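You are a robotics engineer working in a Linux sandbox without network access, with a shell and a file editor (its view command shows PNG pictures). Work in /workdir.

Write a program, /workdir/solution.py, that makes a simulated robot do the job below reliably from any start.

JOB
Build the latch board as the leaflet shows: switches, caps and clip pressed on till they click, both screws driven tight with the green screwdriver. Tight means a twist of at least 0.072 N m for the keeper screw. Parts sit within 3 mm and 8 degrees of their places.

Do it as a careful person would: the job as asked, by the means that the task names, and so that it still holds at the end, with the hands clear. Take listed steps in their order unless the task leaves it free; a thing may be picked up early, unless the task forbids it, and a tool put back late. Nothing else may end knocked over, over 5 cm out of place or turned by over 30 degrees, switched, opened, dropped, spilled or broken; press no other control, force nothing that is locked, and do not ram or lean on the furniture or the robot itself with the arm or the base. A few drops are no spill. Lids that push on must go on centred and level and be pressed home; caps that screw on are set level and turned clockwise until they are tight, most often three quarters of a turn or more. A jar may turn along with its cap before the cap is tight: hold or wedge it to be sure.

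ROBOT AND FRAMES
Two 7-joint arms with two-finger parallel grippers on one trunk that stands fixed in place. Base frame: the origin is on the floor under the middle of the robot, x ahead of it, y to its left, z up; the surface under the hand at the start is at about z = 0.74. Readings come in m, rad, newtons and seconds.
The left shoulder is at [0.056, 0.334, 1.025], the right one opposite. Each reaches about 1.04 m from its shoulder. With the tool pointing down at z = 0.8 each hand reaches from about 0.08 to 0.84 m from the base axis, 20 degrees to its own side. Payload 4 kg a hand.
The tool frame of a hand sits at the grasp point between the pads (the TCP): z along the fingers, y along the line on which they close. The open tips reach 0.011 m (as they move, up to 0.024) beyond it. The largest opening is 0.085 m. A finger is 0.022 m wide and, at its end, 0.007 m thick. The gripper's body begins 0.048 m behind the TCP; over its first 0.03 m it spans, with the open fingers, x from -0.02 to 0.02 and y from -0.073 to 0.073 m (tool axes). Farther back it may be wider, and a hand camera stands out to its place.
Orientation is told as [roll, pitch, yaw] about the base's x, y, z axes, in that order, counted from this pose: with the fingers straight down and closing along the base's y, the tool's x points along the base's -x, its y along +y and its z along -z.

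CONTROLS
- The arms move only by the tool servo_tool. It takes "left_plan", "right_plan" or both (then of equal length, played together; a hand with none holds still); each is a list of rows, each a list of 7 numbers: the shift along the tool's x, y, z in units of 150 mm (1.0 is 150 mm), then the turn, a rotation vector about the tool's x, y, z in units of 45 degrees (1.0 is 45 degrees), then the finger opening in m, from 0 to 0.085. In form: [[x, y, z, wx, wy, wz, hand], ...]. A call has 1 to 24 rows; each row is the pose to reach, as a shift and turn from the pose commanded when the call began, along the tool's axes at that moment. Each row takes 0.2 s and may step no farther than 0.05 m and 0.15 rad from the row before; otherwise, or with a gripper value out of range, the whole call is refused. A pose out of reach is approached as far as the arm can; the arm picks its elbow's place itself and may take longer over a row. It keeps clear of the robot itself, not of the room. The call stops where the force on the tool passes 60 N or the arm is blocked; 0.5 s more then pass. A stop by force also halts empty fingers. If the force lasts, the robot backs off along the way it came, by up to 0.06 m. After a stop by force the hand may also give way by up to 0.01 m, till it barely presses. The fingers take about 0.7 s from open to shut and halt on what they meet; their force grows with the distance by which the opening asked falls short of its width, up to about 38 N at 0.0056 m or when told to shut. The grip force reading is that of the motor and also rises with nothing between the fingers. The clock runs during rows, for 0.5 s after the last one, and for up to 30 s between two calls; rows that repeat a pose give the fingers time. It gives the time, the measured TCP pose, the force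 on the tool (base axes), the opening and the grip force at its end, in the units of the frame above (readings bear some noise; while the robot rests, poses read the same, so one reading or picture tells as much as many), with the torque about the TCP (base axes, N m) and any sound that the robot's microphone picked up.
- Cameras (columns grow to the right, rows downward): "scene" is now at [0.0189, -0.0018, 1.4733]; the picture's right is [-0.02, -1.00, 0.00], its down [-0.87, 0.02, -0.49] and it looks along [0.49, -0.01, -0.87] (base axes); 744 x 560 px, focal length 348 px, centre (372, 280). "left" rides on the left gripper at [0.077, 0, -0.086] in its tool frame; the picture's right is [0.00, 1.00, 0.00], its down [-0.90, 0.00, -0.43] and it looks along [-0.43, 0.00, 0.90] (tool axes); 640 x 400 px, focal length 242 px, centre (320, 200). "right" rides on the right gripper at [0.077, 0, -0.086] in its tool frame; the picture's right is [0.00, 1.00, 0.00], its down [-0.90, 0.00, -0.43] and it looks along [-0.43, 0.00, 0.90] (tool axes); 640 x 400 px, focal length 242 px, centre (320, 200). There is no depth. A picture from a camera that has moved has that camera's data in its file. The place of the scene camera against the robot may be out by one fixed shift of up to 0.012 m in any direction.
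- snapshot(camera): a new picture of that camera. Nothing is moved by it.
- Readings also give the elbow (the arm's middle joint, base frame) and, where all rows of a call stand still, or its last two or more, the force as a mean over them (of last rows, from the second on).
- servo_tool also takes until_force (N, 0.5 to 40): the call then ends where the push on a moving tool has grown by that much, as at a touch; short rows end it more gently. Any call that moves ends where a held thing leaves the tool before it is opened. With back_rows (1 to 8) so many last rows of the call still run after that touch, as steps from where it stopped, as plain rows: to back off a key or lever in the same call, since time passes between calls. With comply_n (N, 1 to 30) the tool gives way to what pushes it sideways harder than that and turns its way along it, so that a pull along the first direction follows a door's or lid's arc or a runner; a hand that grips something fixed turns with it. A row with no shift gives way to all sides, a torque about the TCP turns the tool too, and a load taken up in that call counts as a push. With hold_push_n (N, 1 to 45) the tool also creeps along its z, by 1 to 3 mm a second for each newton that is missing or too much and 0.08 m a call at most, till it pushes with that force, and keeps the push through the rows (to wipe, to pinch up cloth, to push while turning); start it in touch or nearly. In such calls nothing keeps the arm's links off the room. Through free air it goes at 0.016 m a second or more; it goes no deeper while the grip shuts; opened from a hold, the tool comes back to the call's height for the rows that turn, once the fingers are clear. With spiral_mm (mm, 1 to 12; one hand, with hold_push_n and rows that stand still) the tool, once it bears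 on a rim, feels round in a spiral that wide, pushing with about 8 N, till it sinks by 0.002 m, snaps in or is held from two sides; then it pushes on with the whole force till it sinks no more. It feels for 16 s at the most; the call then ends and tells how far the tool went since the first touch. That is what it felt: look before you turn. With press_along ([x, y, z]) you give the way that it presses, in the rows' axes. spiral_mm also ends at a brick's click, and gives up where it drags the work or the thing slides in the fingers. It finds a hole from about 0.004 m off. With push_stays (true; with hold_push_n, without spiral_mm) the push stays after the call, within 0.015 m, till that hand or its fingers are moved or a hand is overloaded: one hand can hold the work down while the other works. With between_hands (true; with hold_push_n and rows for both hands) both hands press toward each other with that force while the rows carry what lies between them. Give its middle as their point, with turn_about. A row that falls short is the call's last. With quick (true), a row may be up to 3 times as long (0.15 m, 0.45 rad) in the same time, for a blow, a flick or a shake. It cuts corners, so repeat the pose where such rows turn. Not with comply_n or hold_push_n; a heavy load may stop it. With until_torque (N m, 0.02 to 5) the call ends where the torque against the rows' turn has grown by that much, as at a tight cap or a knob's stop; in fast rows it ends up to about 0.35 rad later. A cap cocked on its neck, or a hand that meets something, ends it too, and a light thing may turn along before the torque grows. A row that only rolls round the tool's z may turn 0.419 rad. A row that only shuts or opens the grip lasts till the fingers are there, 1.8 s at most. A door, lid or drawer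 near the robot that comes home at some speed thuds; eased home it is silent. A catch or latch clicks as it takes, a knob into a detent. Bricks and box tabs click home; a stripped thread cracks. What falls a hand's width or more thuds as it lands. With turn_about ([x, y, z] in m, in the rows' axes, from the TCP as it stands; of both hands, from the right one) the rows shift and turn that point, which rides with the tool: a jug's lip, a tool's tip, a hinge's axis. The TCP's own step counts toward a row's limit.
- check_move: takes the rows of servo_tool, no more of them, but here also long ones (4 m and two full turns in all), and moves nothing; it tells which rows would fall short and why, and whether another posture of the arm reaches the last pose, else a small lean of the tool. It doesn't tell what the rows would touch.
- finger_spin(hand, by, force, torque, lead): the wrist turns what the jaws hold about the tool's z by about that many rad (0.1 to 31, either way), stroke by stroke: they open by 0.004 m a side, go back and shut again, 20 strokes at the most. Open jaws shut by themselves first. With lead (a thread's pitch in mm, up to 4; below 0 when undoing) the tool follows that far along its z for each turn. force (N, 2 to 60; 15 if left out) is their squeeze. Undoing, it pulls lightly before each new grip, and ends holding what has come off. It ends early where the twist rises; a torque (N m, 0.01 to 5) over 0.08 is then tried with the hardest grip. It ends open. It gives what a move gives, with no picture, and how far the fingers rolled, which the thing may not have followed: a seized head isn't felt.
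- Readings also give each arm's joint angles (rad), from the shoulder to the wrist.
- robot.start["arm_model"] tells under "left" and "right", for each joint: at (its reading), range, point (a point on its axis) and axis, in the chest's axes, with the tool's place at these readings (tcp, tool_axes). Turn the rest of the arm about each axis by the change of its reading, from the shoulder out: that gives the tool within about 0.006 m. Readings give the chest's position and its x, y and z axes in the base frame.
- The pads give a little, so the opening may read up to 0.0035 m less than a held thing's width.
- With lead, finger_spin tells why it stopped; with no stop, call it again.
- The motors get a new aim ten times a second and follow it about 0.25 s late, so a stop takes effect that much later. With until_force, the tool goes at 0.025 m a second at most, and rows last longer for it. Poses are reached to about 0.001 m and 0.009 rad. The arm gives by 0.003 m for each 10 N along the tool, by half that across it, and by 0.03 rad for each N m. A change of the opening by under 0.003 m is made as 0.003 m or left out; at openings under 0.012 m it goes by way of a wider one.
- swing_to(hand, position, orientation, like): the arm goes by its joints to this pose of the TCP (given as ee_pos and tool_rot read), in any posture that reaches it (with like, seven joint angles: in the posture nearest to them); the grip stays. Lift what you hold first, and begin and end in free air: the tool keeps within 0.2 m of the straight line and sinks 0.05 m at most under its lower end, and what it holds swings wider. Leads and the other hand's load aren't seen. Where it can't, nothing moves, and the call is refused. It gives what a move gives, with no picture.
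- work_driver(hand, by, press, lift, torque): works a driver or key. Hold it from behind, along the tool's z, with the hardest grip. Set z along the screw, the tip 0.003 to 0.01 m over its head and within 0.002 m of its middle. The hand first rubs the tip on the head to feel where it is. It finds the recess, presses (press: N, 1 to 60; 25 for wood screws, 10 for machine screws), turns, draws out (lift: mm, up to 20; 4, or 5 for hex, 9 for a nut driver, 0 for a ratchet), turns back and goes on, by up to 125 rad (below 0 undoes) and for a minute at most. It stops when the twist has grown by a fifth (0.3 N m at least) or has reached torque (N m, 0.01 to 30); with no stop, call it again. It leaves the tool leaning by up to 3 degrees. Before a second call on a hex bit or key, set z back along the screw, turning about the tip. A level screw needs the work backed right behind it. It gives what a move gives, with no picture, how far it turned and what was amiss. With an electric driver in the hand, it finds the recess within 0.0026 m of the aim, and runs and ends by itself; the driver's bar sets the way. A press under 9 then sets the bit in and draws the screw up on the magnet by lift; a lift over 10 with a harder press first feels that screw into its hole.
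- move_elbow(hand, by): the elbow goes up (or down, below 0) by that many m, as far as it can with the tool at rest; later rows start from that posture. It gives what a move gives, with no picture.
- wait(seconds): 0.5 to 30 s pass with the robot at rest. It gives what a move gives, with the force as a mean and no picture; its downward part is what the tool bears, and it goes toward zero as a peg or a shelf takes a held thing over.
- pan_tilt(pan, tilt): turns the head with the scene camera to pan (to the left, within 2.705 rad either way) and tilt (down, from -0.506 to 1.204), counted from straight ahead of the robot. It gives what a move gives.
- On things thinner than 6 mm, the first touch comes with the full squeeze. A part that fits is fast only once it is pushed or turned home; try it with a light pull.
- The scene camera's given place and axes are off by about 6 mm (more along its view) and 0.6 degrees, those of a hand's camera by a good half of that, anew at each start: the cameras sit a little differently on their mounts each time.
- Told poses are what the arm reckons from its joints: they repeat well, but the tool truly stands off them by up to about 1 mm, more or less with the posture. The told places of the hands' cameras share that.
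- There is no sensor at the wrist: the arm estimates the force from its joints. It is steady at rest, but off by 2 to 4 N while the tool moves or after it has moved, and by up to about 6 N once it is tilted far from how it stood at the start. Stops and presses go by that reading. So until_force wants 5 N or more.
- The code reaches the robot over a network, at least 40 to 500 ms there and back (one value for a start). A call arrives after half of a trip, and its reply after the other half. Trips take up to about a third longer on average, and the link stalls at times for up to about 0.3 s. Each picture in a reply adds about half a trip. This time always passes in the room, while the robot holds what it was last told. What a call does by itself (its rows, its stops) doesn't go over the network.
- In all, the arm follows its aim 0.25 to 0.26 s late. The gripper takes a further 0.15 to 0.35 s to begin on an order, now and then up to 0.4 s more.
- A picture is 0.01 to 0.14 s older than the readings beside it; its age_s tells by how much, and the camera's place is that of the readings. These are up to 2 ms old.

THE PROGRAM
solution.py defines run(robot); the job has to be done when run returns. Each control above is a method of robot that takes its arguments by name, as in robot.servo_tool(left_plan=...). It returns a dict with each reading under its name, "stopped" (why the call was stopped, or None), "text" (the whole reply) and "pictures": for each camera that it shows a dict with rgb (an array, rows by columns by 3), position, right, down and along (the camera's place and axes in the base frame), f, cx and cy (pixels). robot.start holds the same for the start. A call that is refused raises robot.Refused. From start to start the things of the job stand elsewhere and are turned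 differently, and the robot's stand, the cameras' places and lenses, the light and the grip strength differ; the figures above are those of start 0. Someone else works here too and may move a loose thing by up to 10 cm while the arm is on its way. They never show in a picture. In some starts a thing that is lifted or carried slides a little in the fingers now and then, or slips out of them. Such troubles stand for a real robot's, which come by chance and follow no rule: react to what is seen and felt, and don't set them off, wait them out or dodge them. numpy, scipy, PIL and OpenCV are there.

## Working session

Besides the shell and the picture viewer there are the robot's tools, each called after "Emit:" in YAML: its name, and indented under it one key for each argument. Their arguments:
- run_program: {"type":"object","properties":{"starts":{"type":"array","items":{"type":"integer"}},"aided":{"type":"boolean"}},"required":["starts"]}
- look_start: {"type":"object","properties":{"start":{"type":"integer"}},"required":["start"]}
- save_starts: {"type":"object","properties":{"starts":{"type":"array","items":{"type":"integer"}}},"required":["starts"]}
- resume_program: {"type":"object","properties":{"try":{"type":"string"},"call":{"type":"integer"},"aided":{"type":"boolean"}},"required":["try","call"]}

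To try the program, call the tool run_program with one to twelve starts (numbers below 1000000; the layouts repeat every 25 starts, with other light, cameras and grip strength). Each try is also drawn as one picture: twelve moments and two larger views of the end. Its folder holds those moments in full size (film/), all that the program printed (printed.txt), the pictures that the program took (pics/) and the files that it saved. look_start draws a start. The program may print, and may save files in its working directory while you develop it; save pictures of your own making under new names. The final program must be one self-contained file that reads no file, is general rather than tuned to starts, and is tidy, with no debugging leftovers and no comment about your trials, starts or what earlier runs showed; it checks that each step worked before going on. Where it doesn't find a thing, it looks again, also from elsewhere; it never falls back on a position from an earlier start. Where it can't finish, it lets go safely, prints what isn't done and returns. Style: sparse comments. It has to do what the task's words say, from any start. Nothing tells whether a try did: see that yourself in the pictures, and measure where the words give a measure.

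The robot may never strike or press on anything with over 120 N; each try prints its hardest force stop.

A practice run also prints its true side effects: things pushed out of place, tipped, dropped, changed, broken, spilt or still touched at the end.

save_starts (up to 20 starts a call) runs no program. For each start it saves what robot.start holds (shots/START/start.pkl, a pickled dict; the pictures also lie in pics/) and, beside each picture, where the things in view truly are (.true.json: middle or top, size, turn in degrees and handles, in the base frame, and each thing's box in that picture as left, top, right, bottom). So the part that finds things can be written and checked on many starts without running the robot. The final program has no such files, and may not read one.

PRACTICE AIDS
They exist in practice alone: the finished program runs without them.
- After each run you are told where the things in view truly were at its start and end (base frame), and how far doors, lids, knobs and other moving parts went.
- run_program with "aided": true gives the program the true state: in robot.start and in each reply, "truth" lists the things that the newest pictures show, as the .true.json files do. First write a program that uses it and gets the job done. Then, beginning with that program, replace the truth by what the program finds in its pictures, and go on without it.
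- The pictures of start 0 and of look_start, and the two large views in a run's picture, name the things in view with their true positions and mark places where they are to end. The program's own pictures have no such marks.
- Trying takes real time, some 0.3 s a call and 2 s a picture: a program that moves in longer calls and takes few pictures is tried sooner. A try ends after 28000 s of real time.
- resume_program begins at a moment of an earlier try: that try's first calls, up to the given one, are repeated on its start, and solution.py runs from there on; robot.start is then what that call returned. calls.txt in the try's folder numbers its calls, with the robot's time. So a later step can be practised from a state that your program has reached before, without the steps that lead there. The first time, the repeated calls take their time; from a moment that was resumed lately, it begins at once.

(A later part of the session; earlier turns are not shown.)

View /workdir/runs/047_start119/film.png

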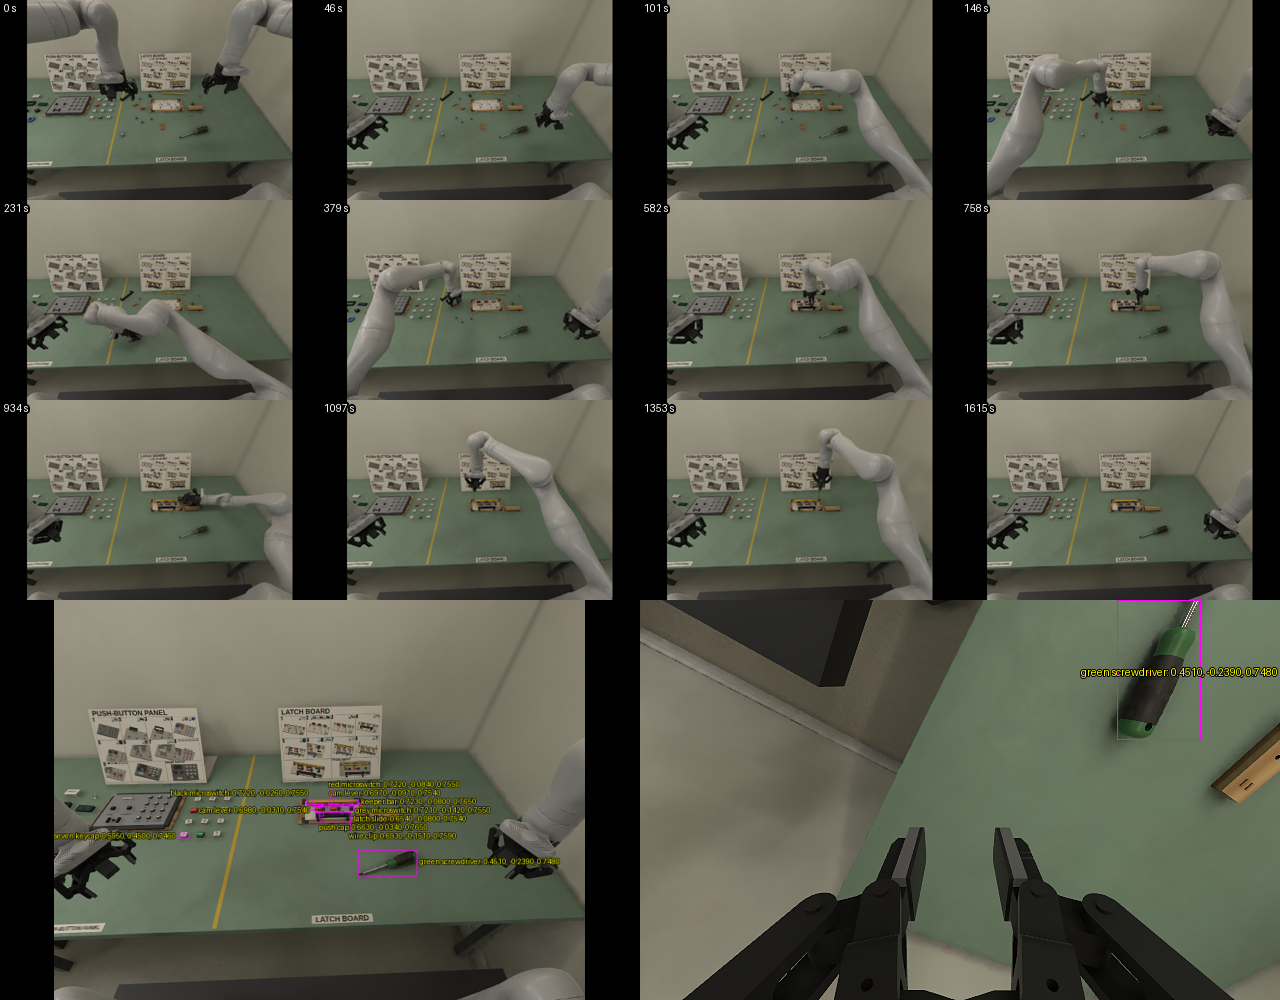

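```bash
cd /workdir && wc -l src/*.py && cat src/90_driver.py
```

```text
    61 src/00_head.py
   144 src/10_shapes.py
   125 src/20_fit.py
   128 src/30_models.py
   236 src/40_arm.py
    64 src/50_kinds.py
   269 src/55_seeing.py
   165 src/60_bench.py
   104 src/62_strays.py
   216 src/65_plan.py
   356 src/70_hands.py
   300 src/80_job.py
   357 src/90_driver.py
  2525 total


# ---------------------------------------------------------------- driving the screws

TIP = np.array([108, 0, 0]) * MM
STROKE = 1.5 * np.pi
MOST_LEAN = 15 * DEG
FLATS = 30.4 * MM
BEHIND = [pose([-0.047, 0, 0], np.c_[s * EY, s * EZ, EX]) for s in (1, -1)]
NECK = pose([-0.006, 0, 0.002], np.c_[EX, -EY, -EZ])
AFTER, BESIDE = (0, 0, -0.075), (0.04, 0, -0.05)


def exchange(giver):
    """Where the driver passes between the hand at its neck and the hand behind it."""
    x, z = unit([0, giver.side, -1]), unit([0, giver.side, 1])
    return pose([0.5, 0, 0.86], np.c_[x, np.cross(z, x), z])


def stance(arm, place, tip):
    """How the hand stands as a stroke begins at this place, and its lean, which is no more than the reach asks."""
    across = np.cross(-EZ, unit((place - arm.shoulder) * [1, 1, 0]))
    for lean in np.arange(0, 25, 0.5) * DEG:
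        R = rot(across * lean) @ DOWN
        reach, _, _, twist = arm.posture(pose(place + 0.012 * EZ - R @ tip, R))
        if reach < 0.712:
            break
    return R @ rot(-EZ * (twist + STROKE / 2 + 0.2)), lean


def strip(view, T, along, across):
    """The colours on a grid (mm) along the driver's axis and across it, and the direction across."""
    side = unit(np.cross(T[:3, 0], view.eye - T[:3, 3]))
    uv = view.pixels(apply(T, np.outer(along, EX) * MM)[:, None] + np.outer(across, side) * MM).astype(np.float32)
    return cv2.remap(view.rgb, uv[..., 0], uv[..., 1], cv2.INTER_LINEAR), side


def centre_bit(views, T):
    """Corrects the driver's pose in the hand by where its black bit shows from three sides."""
    across, rows, offsets, lengths = np.arange(-10, 10.1, 0.25), [], [], []
    for view in views:
        colours, side = strip(view, T, np.arange(97, 120, 0.25), across)
        grey = colours.mean(2)
        behind, black = np.percentile(grey, [50, 2])
        if black > 0.6 * behind:
            return T
        dark = np.clip(2 * (behind - grey) / (behind - black) - 0.5, 0, 1)
        rows.append([*side[:2], 1])
        offsets.append(dark.sum(0) @ across / dark.sum() * MM)
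        lengths.append((dark.sum() / 16 / 5.6 - 8.8) * MM)
    tip, aside = apply(T, TIP), np.linalg.solve(rows, offsets) * [1, 1, 0]
    return shifted(pose(R=rot(np.cross(tip, aside) / (tip @ tip))) @ T, T[:3, 0] * np.mean(lengths))


def shaft_score(view, T):
    """How well a pose suits the shiny shaft, which looks alike all along and unlike what lies beside it."""
    across, score = np.arange(-6, 6.1, 0.25), 0
    logs = np.log(strip(view, T, np.arange(100, 48, -2), across)[0] + 8)
    s = cv2.GaussianBlur(np.dstack([logs.mean(2) / 2, logs[..., ::2] - logs[..., 1:2]]), (0, 0), 0.1, sigmaY=0.75)
    change = np.sqrt(np.mean(np.sum((s[2:] - s[:-2]) ** 2, 2), 0)) + 1e-6
    for out in (across - 2.9, -across - 2.9):
        step = np.linalg.norm(s[:, np.abs(out - 0.55) < 0.55].mean(1) - s[:, np.abs(out + 0.55) < 0.55].mean(1), axis=1)
        score += np.log(change[np.abs(out - 0.8) < 0.8].mean() / change[np.abs(out + 0.8) < 0.8].mean())
        score += 3 * np.mean(step / (step + 0.08))
    return score


def head_lean(views, P):
    """How far the head of a screw that has not caught in its thread stands aside from this pose."""
    steps = sorted(itertools.product(np.arange(-4.5, 5, 1.5), repeat=2), key=np.linalg.norm)[:37]
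    fits = [fit(HEAD, P @ at(*step), views, slack([1, 1, 0.3], 0.01), reaches=(2, 1.5, 1.5)) for step in steps]
    T, found = max(fits, key=lambda f: f[1])
    return (T - P)[:3, 3] * [1, 1, 0] * (found > fits[0][1] + 0.14)


class Job(Fitter):
    """Adds the work with the screwdriver."""

    def __init__(self, robot):
        super().__init__(robot)
        self.driver_home = None

    def fit_driver(self, arm, views, others, freedom):
        """Finds the driver in a hand from views that are given in that hand's frame."""
        starts = [turn(EY, pitch * DEG) @ arm.load.T for pitch in (0, -3, 3, -7, 7, -12, 12, -18, 18)]
        starts += [arm.load.T @ at(x, 0) for x in (-5, 5)]
        T, found = max((fit(DRIVER, T, views, freedom, others=others, reaches=(8, 6, 4, 3, 2, 1.5), about=np.zeros(3))
                        for T in starts), key=lambda f: f[1])
        if found < 0.3:
            raise Trouble("the screwdriver does not show where the hand should hold it")
        arm.load.T = T

    def measure_driver(self, arm):
        views = [a.look().seen_from(arm.T) for a in self.arms]
        hands = [(gripper(a.opening), inv(arm.T) @ a.T) for a in self.arms]
        self.fit_driver(arm, views, hands, slack([3, 0.5, 3], [0.5, 3, 0.5]))

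    def true_up(self, arm):
        """Measures the tip from three sides with the other hand's camera, so that the camera's errors cancel."""
        views = []
        for twist in np.copysign(2 * np.pi / 3, arm.twist) * np.array([1, 0, -1]):
            arm.roll(twist - arm.twist)
            views.append(self.other(arm).look().seen_from(arm.T))
        self.fit_driver(arm, views, [(gripper(arm.opening), np.eye(4))], slack([2, 1, 2], [1.5, 2, 0.5]))
        arm.load.T = centre_bit(views, centre_bit(views, arm.load.T))

    def meet(self, giver):
        """Brings the driver to the exchange, and the other hand before it. Gives that hand's grasp."""
        taker, back = self.other(giver), giver.wields
        D = exchange(taker if back else giver)
        self.travel(giver, D @ inv(giver.load.T))
        G = NECK if back else min(BEHIND, key=lambda G: taker.strain(D @ G))
        self.travel(taker, D @ G @ pose(BESIDE if back else AFTER), 0.055, alone=False)
        return G

    def seize(self, arm, tries):
        """Shuts the hand on the handle, rolled on till the pads lie on its flats. Gives the turn that undoes that."""
        start, step, widths = arm.T, -np.copysign(np.pi / 8, arm.twist), []
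        while True:
            k = len(widths) if len(widths) < tries else int(np.argmin(widths))
            arm.through(start @ turn(EZ, k * step), rest=1)
            arm.play([start @ turn(EZ, k * step)] * 5, 0.0)
            if arm.opening < FLATS or k < len(widths) or tries == 1:
                return turn(EZ, -k * step)
            widths.append(arm.opening)
            arm.set_grip(0.05)

    def hand_over(self, giver):
        """Passes the driver from a grip at its neck to one from behind, or back."""
        taker, back, G = self.other(giver), giver.wields, self.meet(giver)
        self.measure_driver(giver)
        D = giver.T @ giver.load.T
        taker.through(D @ G @ pose([0, 0, -0.04]), D @ G, step=0.005, rest=1, until_force=10)
        if not taker.is_at(D @ G, 0.006):
            taker.through(taker.T @ pose([0, 0, -0.07]))
            raise Trouble("the second hand met the screwdriver too soon")
        roll = self.seize(taker, 1 if back else 8)
        if not 0.02 < taker.opening < 0.04:
            taker.set_grip(0.055)
            taker.through(taker.T @ pose([0, 0, -0.07]))
            raise Trouble("the second hand did not close on the screwdriver")
        held = inv(taker.T @ roll) @ D
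        held[1, 3] = 0
        giver.load, taker.load, taker.width = None, Part(SCREWDRIVER, 0, held, 1), taker.opening
        giver.set_grip(0.055)
        giver.through(giver.T @ pose([0, 0, -0.03]), giver.T @ pose(AFTER if back else BESIDE), rest=1)
        self.measure_driver(taker)

    def put_driver_down(self):
        for arm in self.arms:
            if arm.wields:
                self.hand_over(arm)
        for arm in self.arms:
            if arm.load and arm.strain(self.driver_home @ inv(arm.load.T)) < 0.9:
                self.lay_down(arm, self.driver_home, 0)
            elif arm.load:
                self.set_aside(arm)

    def settle_board(self):
        self.put_driver_down()
        super().settle_board()

    def fetch_driver(self, arm):
        """Gets the driver into this hand, held from behind, and measures its tip."""
        if arm.wields:
            self.meet(arm)
        else:
            self.put_driver_down()
            giver = self.other(arm)
            self.take(SCREWDRIVER, [exchange(giver)], giver)
            self.measure_hold(giver, giver.look())
            self.hand_over(giver)
        self.true_up(arm)
        if np.hypot(*apply(arm.load.T, TIP)[:2]) > 0.01:
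            self.hand_over(arm)
            raise Trouble("the screwdriver sat askew in the hand")

    def spot_driver(self):
        self.lose(self.find(SCREWDRIVER, self.bench.board[:3, 3])[0])
        return self.find(SCREWDRIVER, self.bench.board[:3, 3])[0]

    def mark_driver(self):
        self.driver_home = self.spot_driver().T

    def return_driver(self):
        self.put_driver_down()
        for _ in range(3):
            driver, home = self.spot_driver(), self.driver_home
            if dist(driver.place, apply(home, SCREWDRIVER.middle)) < 0.02 and driver.T[:3, 0] @ home[:3, 0] > np.cos(12 * DEG):
                return
            self.lay_down(self.take(SCREWDRIVER, [home]).arm, home, 0)
        raise Trouble("the screwdriver would not stay in its place")

    def head(self, seat):
        return apply(self.bench.board @ seat.local, EZ * 4.2 * MM)

    def aim(self, arm, seat, R):
        """Measures the board from two sides of a screw, and corrects the hand's camera by the difference. Gives the views."""
        tip, views, tools, heads = apply(arm.load.T, TIP), [], [], []
        for side in (R @ rot(EZ * np.pi), R):
            self.travel(arm, pose(self.head(seat) + EZ * 0.012 - side @ tip, side))
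            views.append(arm.look())
            tools.append(arm.T)
        drivers = [(DRIVER, T @ arm.load.T) for T in tools]
        if self.riding(views, drivers) is not None:
            self.unsettled = True
            raise Trouble("the board had ridden up on its fixture")
        for some in (views, views[1:]):
            self.measure_board(some, self.head(seat), drivers)
            self.require_board(some, self.head(seat), drivers)
            heads.append(self.head(seat))
        arm.mount = pose(R=rot(np.cross((heads[1] - heads[0]) @ R, tip) / (tip @ tip))) @ arm.mount
        for view, T in zip(views, tools):
            view.T = T @ arm.mount
        self.measure_board(views, self.head(seat), drivers)
        return views

    def line_up(self, arm, seat, R):
        """Measures the board and the shaft afresh. Gives the hand's pose with the tip on the head."""
        view = arm.look()
        self.require_board([view], self.head(seat), [(DRIVER, arm.T @ arm.load.T)])
        poses = [turn(EX, a * DEG) @ arm.load.T for a in np.arange(-2.4, 2.41, 0.06)]
        arm.load.T = max(poses, key=functools.partial(shaft_score, view.seen_from(arm.T)))
        return pose(self.head(seat) - R @ apply(arm.load.T, TIP), R)

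    def sunk(self, arm, seat):
        """How far the tip stands below where the head began. If it has gone past the head, it is taken out."""
        tip = apply(arm.T @ arm.load.T, TIP) - self.head(seat)
        if -tip[2] > seat.sunk + 3 * MM:
            seat.sunk, seat.misses = seat.sunk + MM, seat.misses + 1
            arm.through(shifted(arm.T, unit(tip * [1, 1, 0]) * 3 * MM + EZ * 3 * MM), step=MM, until_force=10)
            arm.through(arm.T @ pose([0, 0, tip[2] - 0.01]), step=3 * MM)
            raise Trouble("the screwdriver slid off the screw")
        return -tip[2]

    def twirl(self, arm, angle, step, torque, drag=0 * EZ):
        """Turns the driver about its tip while pressing; tells whether the twist came up to this torque."""
        start, tip = arm.T, pose(apply(arm.load.T, TIP))
        poses = [shifted(start @ tip @ turn(EZ, a) @ inv(tip), drag * np.clip(a - 1, 0, 1))
                 for a in np.arange(0, angle + step / 2, step)]
        return "torque grew" in arm.play(poses, hold_push_n=10, until_torque=torque)["text"]

    def withdraw(self, arm, seat):
        """Eases the tip out of a tight screw. If the board rises with it, it is set down and the tip wiggled."""
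        start, board = arm.T, self.bench.board
        far = apply(board, seat.local[:3, 3] * [-1, 1, 0])
        for wiggle in (0, 0.03, 0.06):
            arm.play([shifted(start @ turn(EZ, wiggle * (-1) ** k - 0.04), EZ * 0.3 * MM * min(k, 20)) for k in range(23)])
            others = self.on_board() + [(DRIVER, arm.T @ arm.load.T)]
            T, _ = fit(BOARD, board, [arm.look()], slack([1.5, 1.5, 0.2], [0.5, 2, 0.5]), board[:3, :3], others, about=far)
            if (T @ seat.local - board @ seat.local)[2, 3] < 2.2 * MM:
                return
            arm.through(start, step=MM, until_force=10)
        self.unsettled = True

    def wielder(self, seat):
        """The arm for a screw: the same for both, unless it would have to lean too far."""
        def lean(arm, x):
            return stance(arm, apply(self.bench.board, seat.local[:3, 3] * [x, 1, 1]), 0.162 * EZ)[1]
        arm = min(self.arms, key=lambda a: max(lean(a, 1), lean(a, -1)) - DEG * a.wields)
        return arm if lean(arm, 1) < MOST_LEAN + DEG * arm.wields else self.other(arm)

    def drive(self, seat):
        """Turns a screw in, stroke by stroke, till it stalls three times running."""
        self.steady()
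        if seat.misses > 1:
            self.put_driver_down()
            self.install(seat)
            seat.misses = 0
        arm, heights, stalled = self.wielder(seat), [], False
        self.fetch_driver(arm)
        R = stance(arm, self.head(seat), apply(arm.load.T, TIP))[0]
        views = self.aim(arm, seat, R)
        lean, head = head_lean(views, self.bench.board @ seat.local), self.head(seat)
        while len(heights) < 4 or min(heights[-3:]) < min(heights[:-3]) - 0.3 * MM:
            T = shifted(self.line_up(arm, seat, R), lean)
            if dist(self.head(seat)[:2], head[:2]) > 3.5 * MM:
                self.unsettled = True
                raise Trouble("the board has crept from its place")
            for _ in range(2):
                arm.through(shifted(T, EZ * 0.004), rest=2)
            arm.feel_down(shifted(T, -EZ * (seat.sunk + 4 * MM)), 5)
            self.sunk(arm, seat)
            stopped = self.twirl(arm, STROKE, 0.14, 0.3, -lean)
            tight = stopped and all(self.twirl(arm, 0.8, 0.08, 0.22) for _ in range(2))
            depth, lean = self.sunk(arm, seat), 0 * lean
            seat.sunk = max(seat.sunk, depth)
            heights.append(arm.T[2, 3])
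            if stopped:
                self.withdraw(arm, seat)
            else:  # a tip that still bears on the recess's flanks would lift the board
                arm.through(arm.T @ turn(EZ, -0.085), shifted(arm.T @ turn(EZ, -0.085), EZ * 0.004), step=MM, rest=1)
            arm.rise(T[2, 3] + 0.012 - arm.T[2, 3])
            if tight and (depth > 6.5 * MM or stalled):
                self.unsettled |= stalled
                return arm.rise(0.02)
            stalled = tight
            arm.roll(0.4 - (angle_about(T[:3, 0], arm.T[:3, 0], T[:3, 2]) + 0.4) % (2 * np.pi))
        raise Trouble("the screw does not follow the screwdriver")

    def recover(self, trouble=None):
        """Gets the hands clear after a trouble, and looks for what fell."""
        if isinstance(trouble, Dropped):
            self.pending = functools.partial(self.retrieve, trouble.kind, trouble.place)
        for arm in self.arms:
            if arm.T[2, 3] < SAFE:
                arm.rise(0.03)
            if arm.load and not arm.wields:
                self.set_aside(arm)
        self.steady()
        if self.pending:
            self.pending()

    def insist(self, step, *arguments, tries=16):
        """Does a step, and again after each trouble."""
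        trouble = None
        for attempt in range(tries):
            if attempt > 2 and self.link.readings["time"] > PATIENCE:
                break
            try:
                if trouble:
                    self.recover(trouble)
                return step(*arguments)
            except Exception as new:  # a misread picture may also end in a numerical error
                trouble = new
                print(f"trouble: {trouble}")
        raise Trouble(trouble)

    def finish(self):
        """Puts away what the hands hold, and parks them."""
        with contextlib.suppress(Trouble):
            self.insist(self.put_driver_down if self.driver_home is not None else self.recover, tries=3)
        for arm in self.arms:
            with contextlib.suppress(Trouble):
                if arm.load:
                    arm.feel_down(shifted(arm.T, EZ * (TABLE - arm.T[2, 3])))
                    self.let_go(arm, by=0.02)
        for arm in self.arms:
            with contextlib.suppress(Trouble):
                self.insist(self.park, arm, tries=3)


def run(robot):
    job = Job(robot)
    steps = ([("find the board and the parts", job.survey)]
             + [(f"seat the {seat.kind.name}", functools.partial(job.install, seat)) for seat in job.seats]
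             + [("find the screwdriver", job.mark_driver)]
             + [("drive a screw tight", functools.partial(job.drive, seat)) for seat in job.seats[-2:]]
             + [("put the screwdriver back", job.return_driver), ("see that the board lies flat", job.settle_board),
                ("see that the spring is still in its pocket", functools.partial(job.install, job.seats[-4]))])
    try:
        while steps:
            job.insist(steps[0][1])
            steps.pop(0)
    except Trouble:
        print("not done:", ", ".join(name for name, _ in steps))
    job.finish()
```

```bash
cd /workdir && cat src/80_job.py
```

```text
# ---------------------------------------------------------------- seating the parts

RECESS = 4.5 * MM


class Seat:
    """A part's place on the board. entry: how far above it (mm) the part first meets its posts;
    leeway: how far above it the part may come to a stop and still be on them."""

    def __init__(self, kind, local, entry, leeway, clicks=False):
        self.kind, self.local, self.entry, self.leeway, self.clicks = kind, local, entry * MM, leeway * MM, clicks
        self.arm, self.hand, self.snapped = None, None, False
        self.regrasps, self.misses, self.sunk = 0, 0, RECESS

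    def places(self, board):
        T = shifted(board @ self.local, EZ * 3.5 * MM * (self.kind is RETURN_SPRING))
        return turned(T, T[:3, 3], 0 if self.kind is KEEPER_SCREW else self.kind.rests[0][1])


def leaflet():
    switches = (BLACK_SWITCH, -58), (RED_SWITCH, 0), (GREY_SWITCH, 58)
    return ([Seat(kind, at(x, 30), 6.6, 3.5, True) for kind, x in switches]
            + [Seat(CAM_LEVER, at(x, y), 15, 2.5) for x, y in POSTS[:2]] + [Seat(LATCH_SLIDE, at(0, -30), 15, 2.5)]
            + [Seat(PUSH_CAP, at(x, y, 9), 6, 3.5, True) for x, y in POSTS]
            + [Seat(WIRE_CLIP, at(72, 0), 5, 3, True), Seat(RETURN_SPRING, at(84, -30, 4.9), 4, 3)]
            + [Seat(KEEPER_BAR, BAR_SEAT, 0, 3)] + [Seat(KEEPER_SCREW, at(x, 30, 24), 11, 1.5) for x in (-94, 94)])


PROBES = [(0, 0), (1.3, 0), (-1.3, 0), (0.7, 1.2), (0.7, -1.2), (2.6, 0), (-0.7, 1.2), (-0.7, -1.2), (-2.6, 0)]


class Fitter(Hands):
    """Puts the parts on the board."""

    def __init__(self, robot):
        super().__init__(robot)
        self.seats = leaflet()

    def hover(self, arm, seat, local):
        """Brings the held part over its seat and measures both. Gives the view and the hand's pose at the seat."""
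        self.travel(arm, shifted(self.bench.board @ local @ inv(arm.load.T), EZ * (seat.entry + 6 * MM)))
        view = arm.look()
        if seat.kind is not RETURN_SPRING and not self.measure_hold(arm, view) and seat.regrasps < 3:
            seat.regrasps += 1
            raise Trouble(f"the {seat.kind.name} slid in the fingers")
        self.require_board([view], (self.bench.board @ local)[:3, 3], [(seat.kind.shape, arm.T @ arm.load.T)])
        return view, self.bench.board @ local @ inv(arm.load.T)

    def find_bar(self, view, others=()):
        """Where the loose bar lies on the board, beginning from the line that its colour draws."""
        P = self.bench.board @ BAR_SEAT
        pixels = np.argwhere(tinted(view, "yellow") & (view.blind == 0))[:, ::-1]
        x, y, _ = apply(inv(P), view.ground(pixels, P[2, 3] + 0.007)).T
        near = (np.abs(x) < 0.08) & (np.abs(y) < 0.04)
        if near.sum() > 200 and np.ptp(x[near]) > 0.06:
            slope, offset = np.polyfit(x[near], y[near], 1)
            P = P @ pose(EY * offset, rot(EZ * slope))
        T, found = fit(BAR, P, [view], slack([0.1, 2, 0.5], [1, 0.3, 1.5]), P[:3, :3], others)
        return lengthwise(view, KEEPER_BAR, T, others), found

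    def drag(self, arm, start, goal):
        """Pinches a part with the hand at one pose, and draws it to another."""
        self.travel(arm, shifted(start, EZ * 0.025), 0.024)
        arm.feel_down(start)
        arm.play([arm.T] * 4, 0.0)
        up = shifted(arm.T, EZ * 2 * MM)
        arm.through(up, shifted(goal, EZ * (up - goal)[2, 3]), goal, step=2 * MM, rest=1, until_force=10)

    def align_bar(self, seat):
        """Swings the bar back over its posts if it has shifted."""
        views, holes = [], np.outer([-1, 1], EX * 0.094)
        for _ in range(4):
            P = self.bench.board @ BAR_SEAT
            views.append(self.inspect(P[:3, 3], 0.19, views[-1:]))
            self.require_board(views[-1:], P[:3, 3])
            P, (T, found) = self.bench.board @ BAR_SEAT, self.find_bar(views[-1])
            if found > 0.35 and np.linalg.norm((apply(T, holes) - apply(P, holes))[:, :2], axis=1).max() < 3 * MM:
                return
            if found > 0.35:
                self.drag(seat.arm, T @ inv(BAR_SEAT) @ seat.hand, self.bench.board @ seat.hand)
                self.let_go(seat.arm)
        raise Trouble("the keeper bar would not line up with its posts")

    def locate_board(self, view, others=()):
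        """Finds the board, however it lies on its fixture. Gives its pose, its bed's, and the share of edges found."""
        board, fits = self.bench.board, []
        bed = fit(FIXTURE, self.bench.fixture, [view], slack([2, 2, 0.1], [0.01, 0.01, 0.5]), others=[(BOARD, board)])[0] @ BED
        near = [bed] + [board @ at(*step) for step in ((0, 0, 0), (4, 0, 2), (-4, 0, 2), (0, 4, 2), (0, -4, 2))]
        far = [bed @ at(x, (a + b) / 2, 3, 0.29 * (b - a)) for x, a, b in itertools.product((-10, 0, 10), repeat=3)]
        for starts in (near, far):
            fits += [fit(BOARD, T, [view], slack([3, 3, 2], [2, 1, 1.5]), bed[:3, :3], list(others) + self.on_board(board=T),
                         (8, 6, 4, 3, 2, 1.5)) for T in starts]
            T, found = max(fits, key=lambda f: f[1])
            if found > 0.55:
                break
        return T, bed, found

    def riding(self, views, others=()):
        """The board's pose and its bed's if each view shows it off that bed, else None."""
        fits = [self.locate_board(view, others) for view in views]
        for T, bed, found in fits:
            offsets = apply(inv(bed) @ T, BOARD.solids[0].corners) - BOARD.solids[0].corners
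            if found > 0.35 and np.ptp(offsets[:, 2]) < 3.3 * MM and np.linalg.norm(offsets[:, :2], axis=1).max() < 3 * MM:
                return None
        T, bed, found = max(fits, key=lambda f: f[2])
        return (T, bed) if found > 0.35 else None

    def settle_board(self):
        """Draws the board back into its fixture, by a part that has snapped on, if it has ridden up."""
        handles, middle = [s for s in self.seats[:10] if s.snapped and s.hand is not None], self.bench.fixture[:3, 3]
        for _ in range(5):
            views = [self.inspect(middle, 0.2)]
            views.append(self.inspect(middle, 0.2, views))
            poses = self.riding(views)
            if poses is None or not handles:
                self.require_board(views, middle)
                self.unsettled = False
                return
            seat, (T, self.bench.board) = handles[-1], poses
            self.drag(seat.arm, T @ seat.hand, self.bench.board @ seat.hand)
            if (seat.arm.T - self.bench.board @ seat.hand)[2, 3] > 1.5 * MM:
                seat.arm.push(8, 3, spiral_mm=3)
            self.let_go(seat.arm)
        self.unsettled = False
        raise Trouble("the board would not go back into its fixture")

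    def steady(self):
        """Sees to the board if there has been a sign that it left its bed; tells whether there was one."""
        unsettled = self.unsettled
        if unsettled:
            self.settle_board()
        return unsettled

    def thread_bar(self, arm, seat, view, T):
        """Feels a screw into the loose bar's hole and draws the bar over the post. Gives the corrected seat pose."""
        board = self.bench.board
        mouth = apply(board, seat.local[:3, 3] - EZ * 5 * MM)
        screw = [(SCREW, arm.T @ arm.load.T)]
        bar, _ = fit(BAR, board @ BAR_SEAT, [view], slack([2, 2, 0.2], [0.05, 0.05, 1]), about=mouth, others=screw,
                     reaches=(10, 8, 6, 4, 3, 2, 1.5))
        bar = lengthwise(view, KEEPER_BAR, bar, screw)
        aside = (apply(bar @ inv(board @ BAR_SEAT), mouth) - mouth) * [1, 1, 0]
        ahead, across = unit(T[:3, 2] * [1, 1, 0]), T[:3, 1]
        for a, b in PROBES:
            P = shifted(T, (a * ahead + b * across) * MM)
            arm.through(shifted(arm.T, EZ * max(P[2, 3] + 0.014 - arm.T[2, 3], 0)), shifted(P, aside + EZ * 0.014), rest=1)
            arm.feel_down(shifted(P, aside + EZ * 0.005), 5)
            if arm.T[2, 3] - P[2, 3] < 0.007:
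                arm.through(shifted(P, EZ * 0.006), step=2 * MM, rest=1)
                return P
        raise Trouble("the screw did not find the bar's hole")

    def insert(self, arm, seat, goal):
        """Lowers the held part onto its posts."""
        kind, local, snaps = seat.kind, inv(self.bench.board) @ goal, self.link.snaps
        for _ in range(3):
            view, T = self.hover(arm, seat, local)
            if kind is KEEPER_SCREW:
                T = self.thread_bar(arm, seat, view, T)
            else:
                arm.through(shifted(T, EZ * (seat.entry + 2 * MM)), rest=1)
            if arm.feel_down(shifted(T, -EZ * (0 if kind is RETURN_SPRING else 2 * MM))) and kind is RETURN_SPRING:
                arm.rise(MM)
            if kind is KEEPER_SCREW or arm.T[2, 3] - T[2, 3] > seat.leeway and self.link.snaps == snaps and seat.entry:
                arm.push(5 if kind is KEEPER_SCREW else 10, 3, spiral_mm=3)
            if self.link.snaps > snaps:
                return
            if arm.T[2, 3] - T[2, 3] < max(seat.leeway, 0.35 * seat.entry * (kind is not KEEPER_SCREW)):
                if seat.clicks and kind.shape is not SWITCH:
                    arm.push_straight(30)
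                return
            arm.rise(seat.entry + 0.008)
        raise Trouble(f"the {kind.name} would not go onto its seat")

    def touch(self, arm, seat, R):
        """Sets the shut fingertips on a part; tells how far above its seated top they come to rest."""
        top = apply(self.bench.board @ seat.local, EZ * seat.kind.shape.corners[:, 2].max())
        tips = np.vstack([gripper(0).solids[k].rings[-1] for k in (5, 9)]) @ R.T
        T = pose(top - tips[(tips[:, 2] < tips[:, 2].min() + 0.5 * MM) | (seat.kind in SHINY)].mean(0), R)
        if not arm.is_at(T, 0.06, 35):
            self.travel(arm, shifted(T, EZ * 0.025), 0.0)
        arm.through(shifted(T, EZ * 0.025), rest=2, grip=0.0)
        arm.through(shifted(T, EZ * 0.008), rest=2)
        arm.feel_down(shifted(T, -EZ * 8 * MM))
        return arm.T[2, 3] - T[2, 3]

    def press(self, seat):
        """Presses a part home till it snaps; tells whether it no longer stands proud."""
        arm, snaps = seat.arm, self.link.snaps
        for forces in ((30, 38, 45), (45,), (45,)):
            self.verify(self.look(arm), seat)
            self.steady()
            high = self.touch(arm, seat, (self.bench.board @ seat.hand)[:3, :3])
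            for force in forces:
                if high > -2 * MM and self.link.snaps == snaps:
                    arm.push_straight(force)
            seat.snapped = self.link.snaps > snaps
            arm.through(shifted(arm.T, EZ * 0.04), rest=1, grip=0.035)
            if seat.snapped or high < 0.4 * MM:
                return True
        return False

    def bed(self, seat):
        """Rubs the spring to and fro till it lies flat in its pocket. Gives how proud it stands in the end."""
        arm, R = seat.arm, (self.bench.board @ seat.hand)[:3, :3]
        R, along = rot(np.cross(R[:, 2], -EZ)) @ R, self.bench.board[:3, 0]
        for reach in (2, 3.5, 5, 0):
            high = self.touch(arm, seat, R)
            if high > 1.5 * MM and reach:
                rub = [shifted(arm.T, along * reach * MM * np.sin(a)) for a in np.linspace(0, 2 * np.pi, 17)]
                arm.play(rub, hold_push_n=7)
            arm.through(shifted(arm.T, EZ * 0.035), rest=1, grip=0.035)
            if high < 1.5 * MM:
                break
        return high

    def sound(self, seat):
        """Feels how far above its starting height a screw's head stands."""
        above = apply(self.bench.board @ seat.local, EZ * 0.03)
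        hands = [(arm, facing(yaw * DEG, pitch * DEG)) for arm in self.arms for yaw in range(0, 360, 30) for pitch in (0, -8, -15)]
        arm, R = min(hands, key=lambda h: h[0].strain(pose(above - 0.025 * h[1][:, 2], h[1])) ** 2 + 20 * h[1][2, 2])
        high = self.touch(arm, seat, R)
        arm.rise(0.035)
        return high

    def verify(self, view, seat):
        """The pose in which the part shows at its seat; None if it does not show there."""
        kind, P, others = seat.kind, self.bench.board @ seat.local, self.on_board(seat.local)
        self.measure_board([view], P[:3, 3], [(kind.shape, P)])
        P = self.bench.board @ seat.local
        if kind is KEEPER_BAR:
            T, found = self.find_bar(view, others)
            return T if found > 0.35 and looks_like(view, kind, T) else None
        T, found = fit_from([(0, 0, 3), (0, 0, 6)], kind.shape, P, [view], slack([1.5, 1.5, 0.5], [1, 1, 2]), P[:3, :3],
                            unit(P[:3, 3] - view.eye), others)
        return T if looks_like(view, kind, T) and found > 0.25 else None

    def sits(self, seat, T):
        P, middle = self.bench.board @ seat.local, seat.kind.middle
        return T is not None and dist(apply(T, middle), apply(P, middle)) < 2.5 * MM

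    def check(self, seat):
        """Looks at a seat, from elsewhere too unless the part shows to sit there. Gives its pose or None."""
        views = [self.look(seat.arm)]
        poses = [self.verify(views[0], seat)]
        if self.steady():
            poses = [None]
        while len(views) < 3 and not self.sits(seat, poses[-1]):
            views.append(self.inspect((self.bench.board @ seat.local)[:3, 3], 0.15 + 0.4 * seat.kind.radius, views))
            poses.append(self.verify(views[-1], seat))
        return next((T for T in poses[::-1] if T is not None), None)

    def confirm_by_eye(self, seat):
        kind, proud = seat.kind, seat.clicks and not seat.snapped and not self.press(seat)
        T = self.check(seat)
        P = self.bench.board @ seat.local
        if proud or not (seat.snapped or self.sits(seat, T)):
            hand, seat.hand = seat.hand, None
            self.tumbled.add(kind)
            if T is not None:
                self.bench.loose.append(Part(kind, 0, T, 1))
            if T is not None or self.retrieve(kind, P[:3, 3], [P]):
                raise Trouble(f"the {kind.name} was not on its seat")
            seat.hand = hand
            print(f"the {kind.name} went onto its seat, but does not show clearly there")

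    def confirm_by_touch(self, seat):
        kind, place = seat.kind, (self.bench.board @ seat.local)[:3, 3]
        self.measure_board([self.inspect(place, 0.17)], place, [(kind.shape, self.bench.board @ seat.local)])
        self.steady()
        high = self.bed(seat) if kind is RETURN_SPRING else self.sound(seat)
        if not max(1.5 * MM - seat.sunk, -7 * MM) < high < (1.5 if kind is RETURN_SPRING else 3) * MM:
            seat.hand = None
            if kind is RETURN_SPRING and high > 0:
                self.bench.loose.append(Part(kind, 0, seat.places(self.bench.board)[0], 1))
            else:
                self.retrieve(kind, place)
            raise Trouble(f"the {kind.name} was not on its seat")

    def install(self, seat):
        """Seats a part, unless that is done, and makes sure that it sits there."""
        kind = seat.kind
        self.steady()
        self.bench.seated = [pair for pair in self.bench.seated if pair[1] is not seat.local]
        if seat.hand is None:
            if kind is KEEPER_SCREW:
                self.align_bar(self.seats[-3])
            transfer, snaps = self.take(kind, seat.places(self.bench.board)), self.link.snaps
            self.insert(transfer.arm, seat, transfer.goal)
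            seat.arm, seat.hand, seat.sunk = transfer.arm, inv(self.bench.board) @ transfer.arm.T, RECESS
            self.let_go(transfer.arm, 0.035)
            seat.snapped = self.link.snaps > snaps
        if kind in SHINY:
            self.confirm_by_touch(seat)
        else:
            self.confirm_by_eye(seat)
        self.bench.failed = []
        self.bench.seated.append((kind.shape, seat.local))
```

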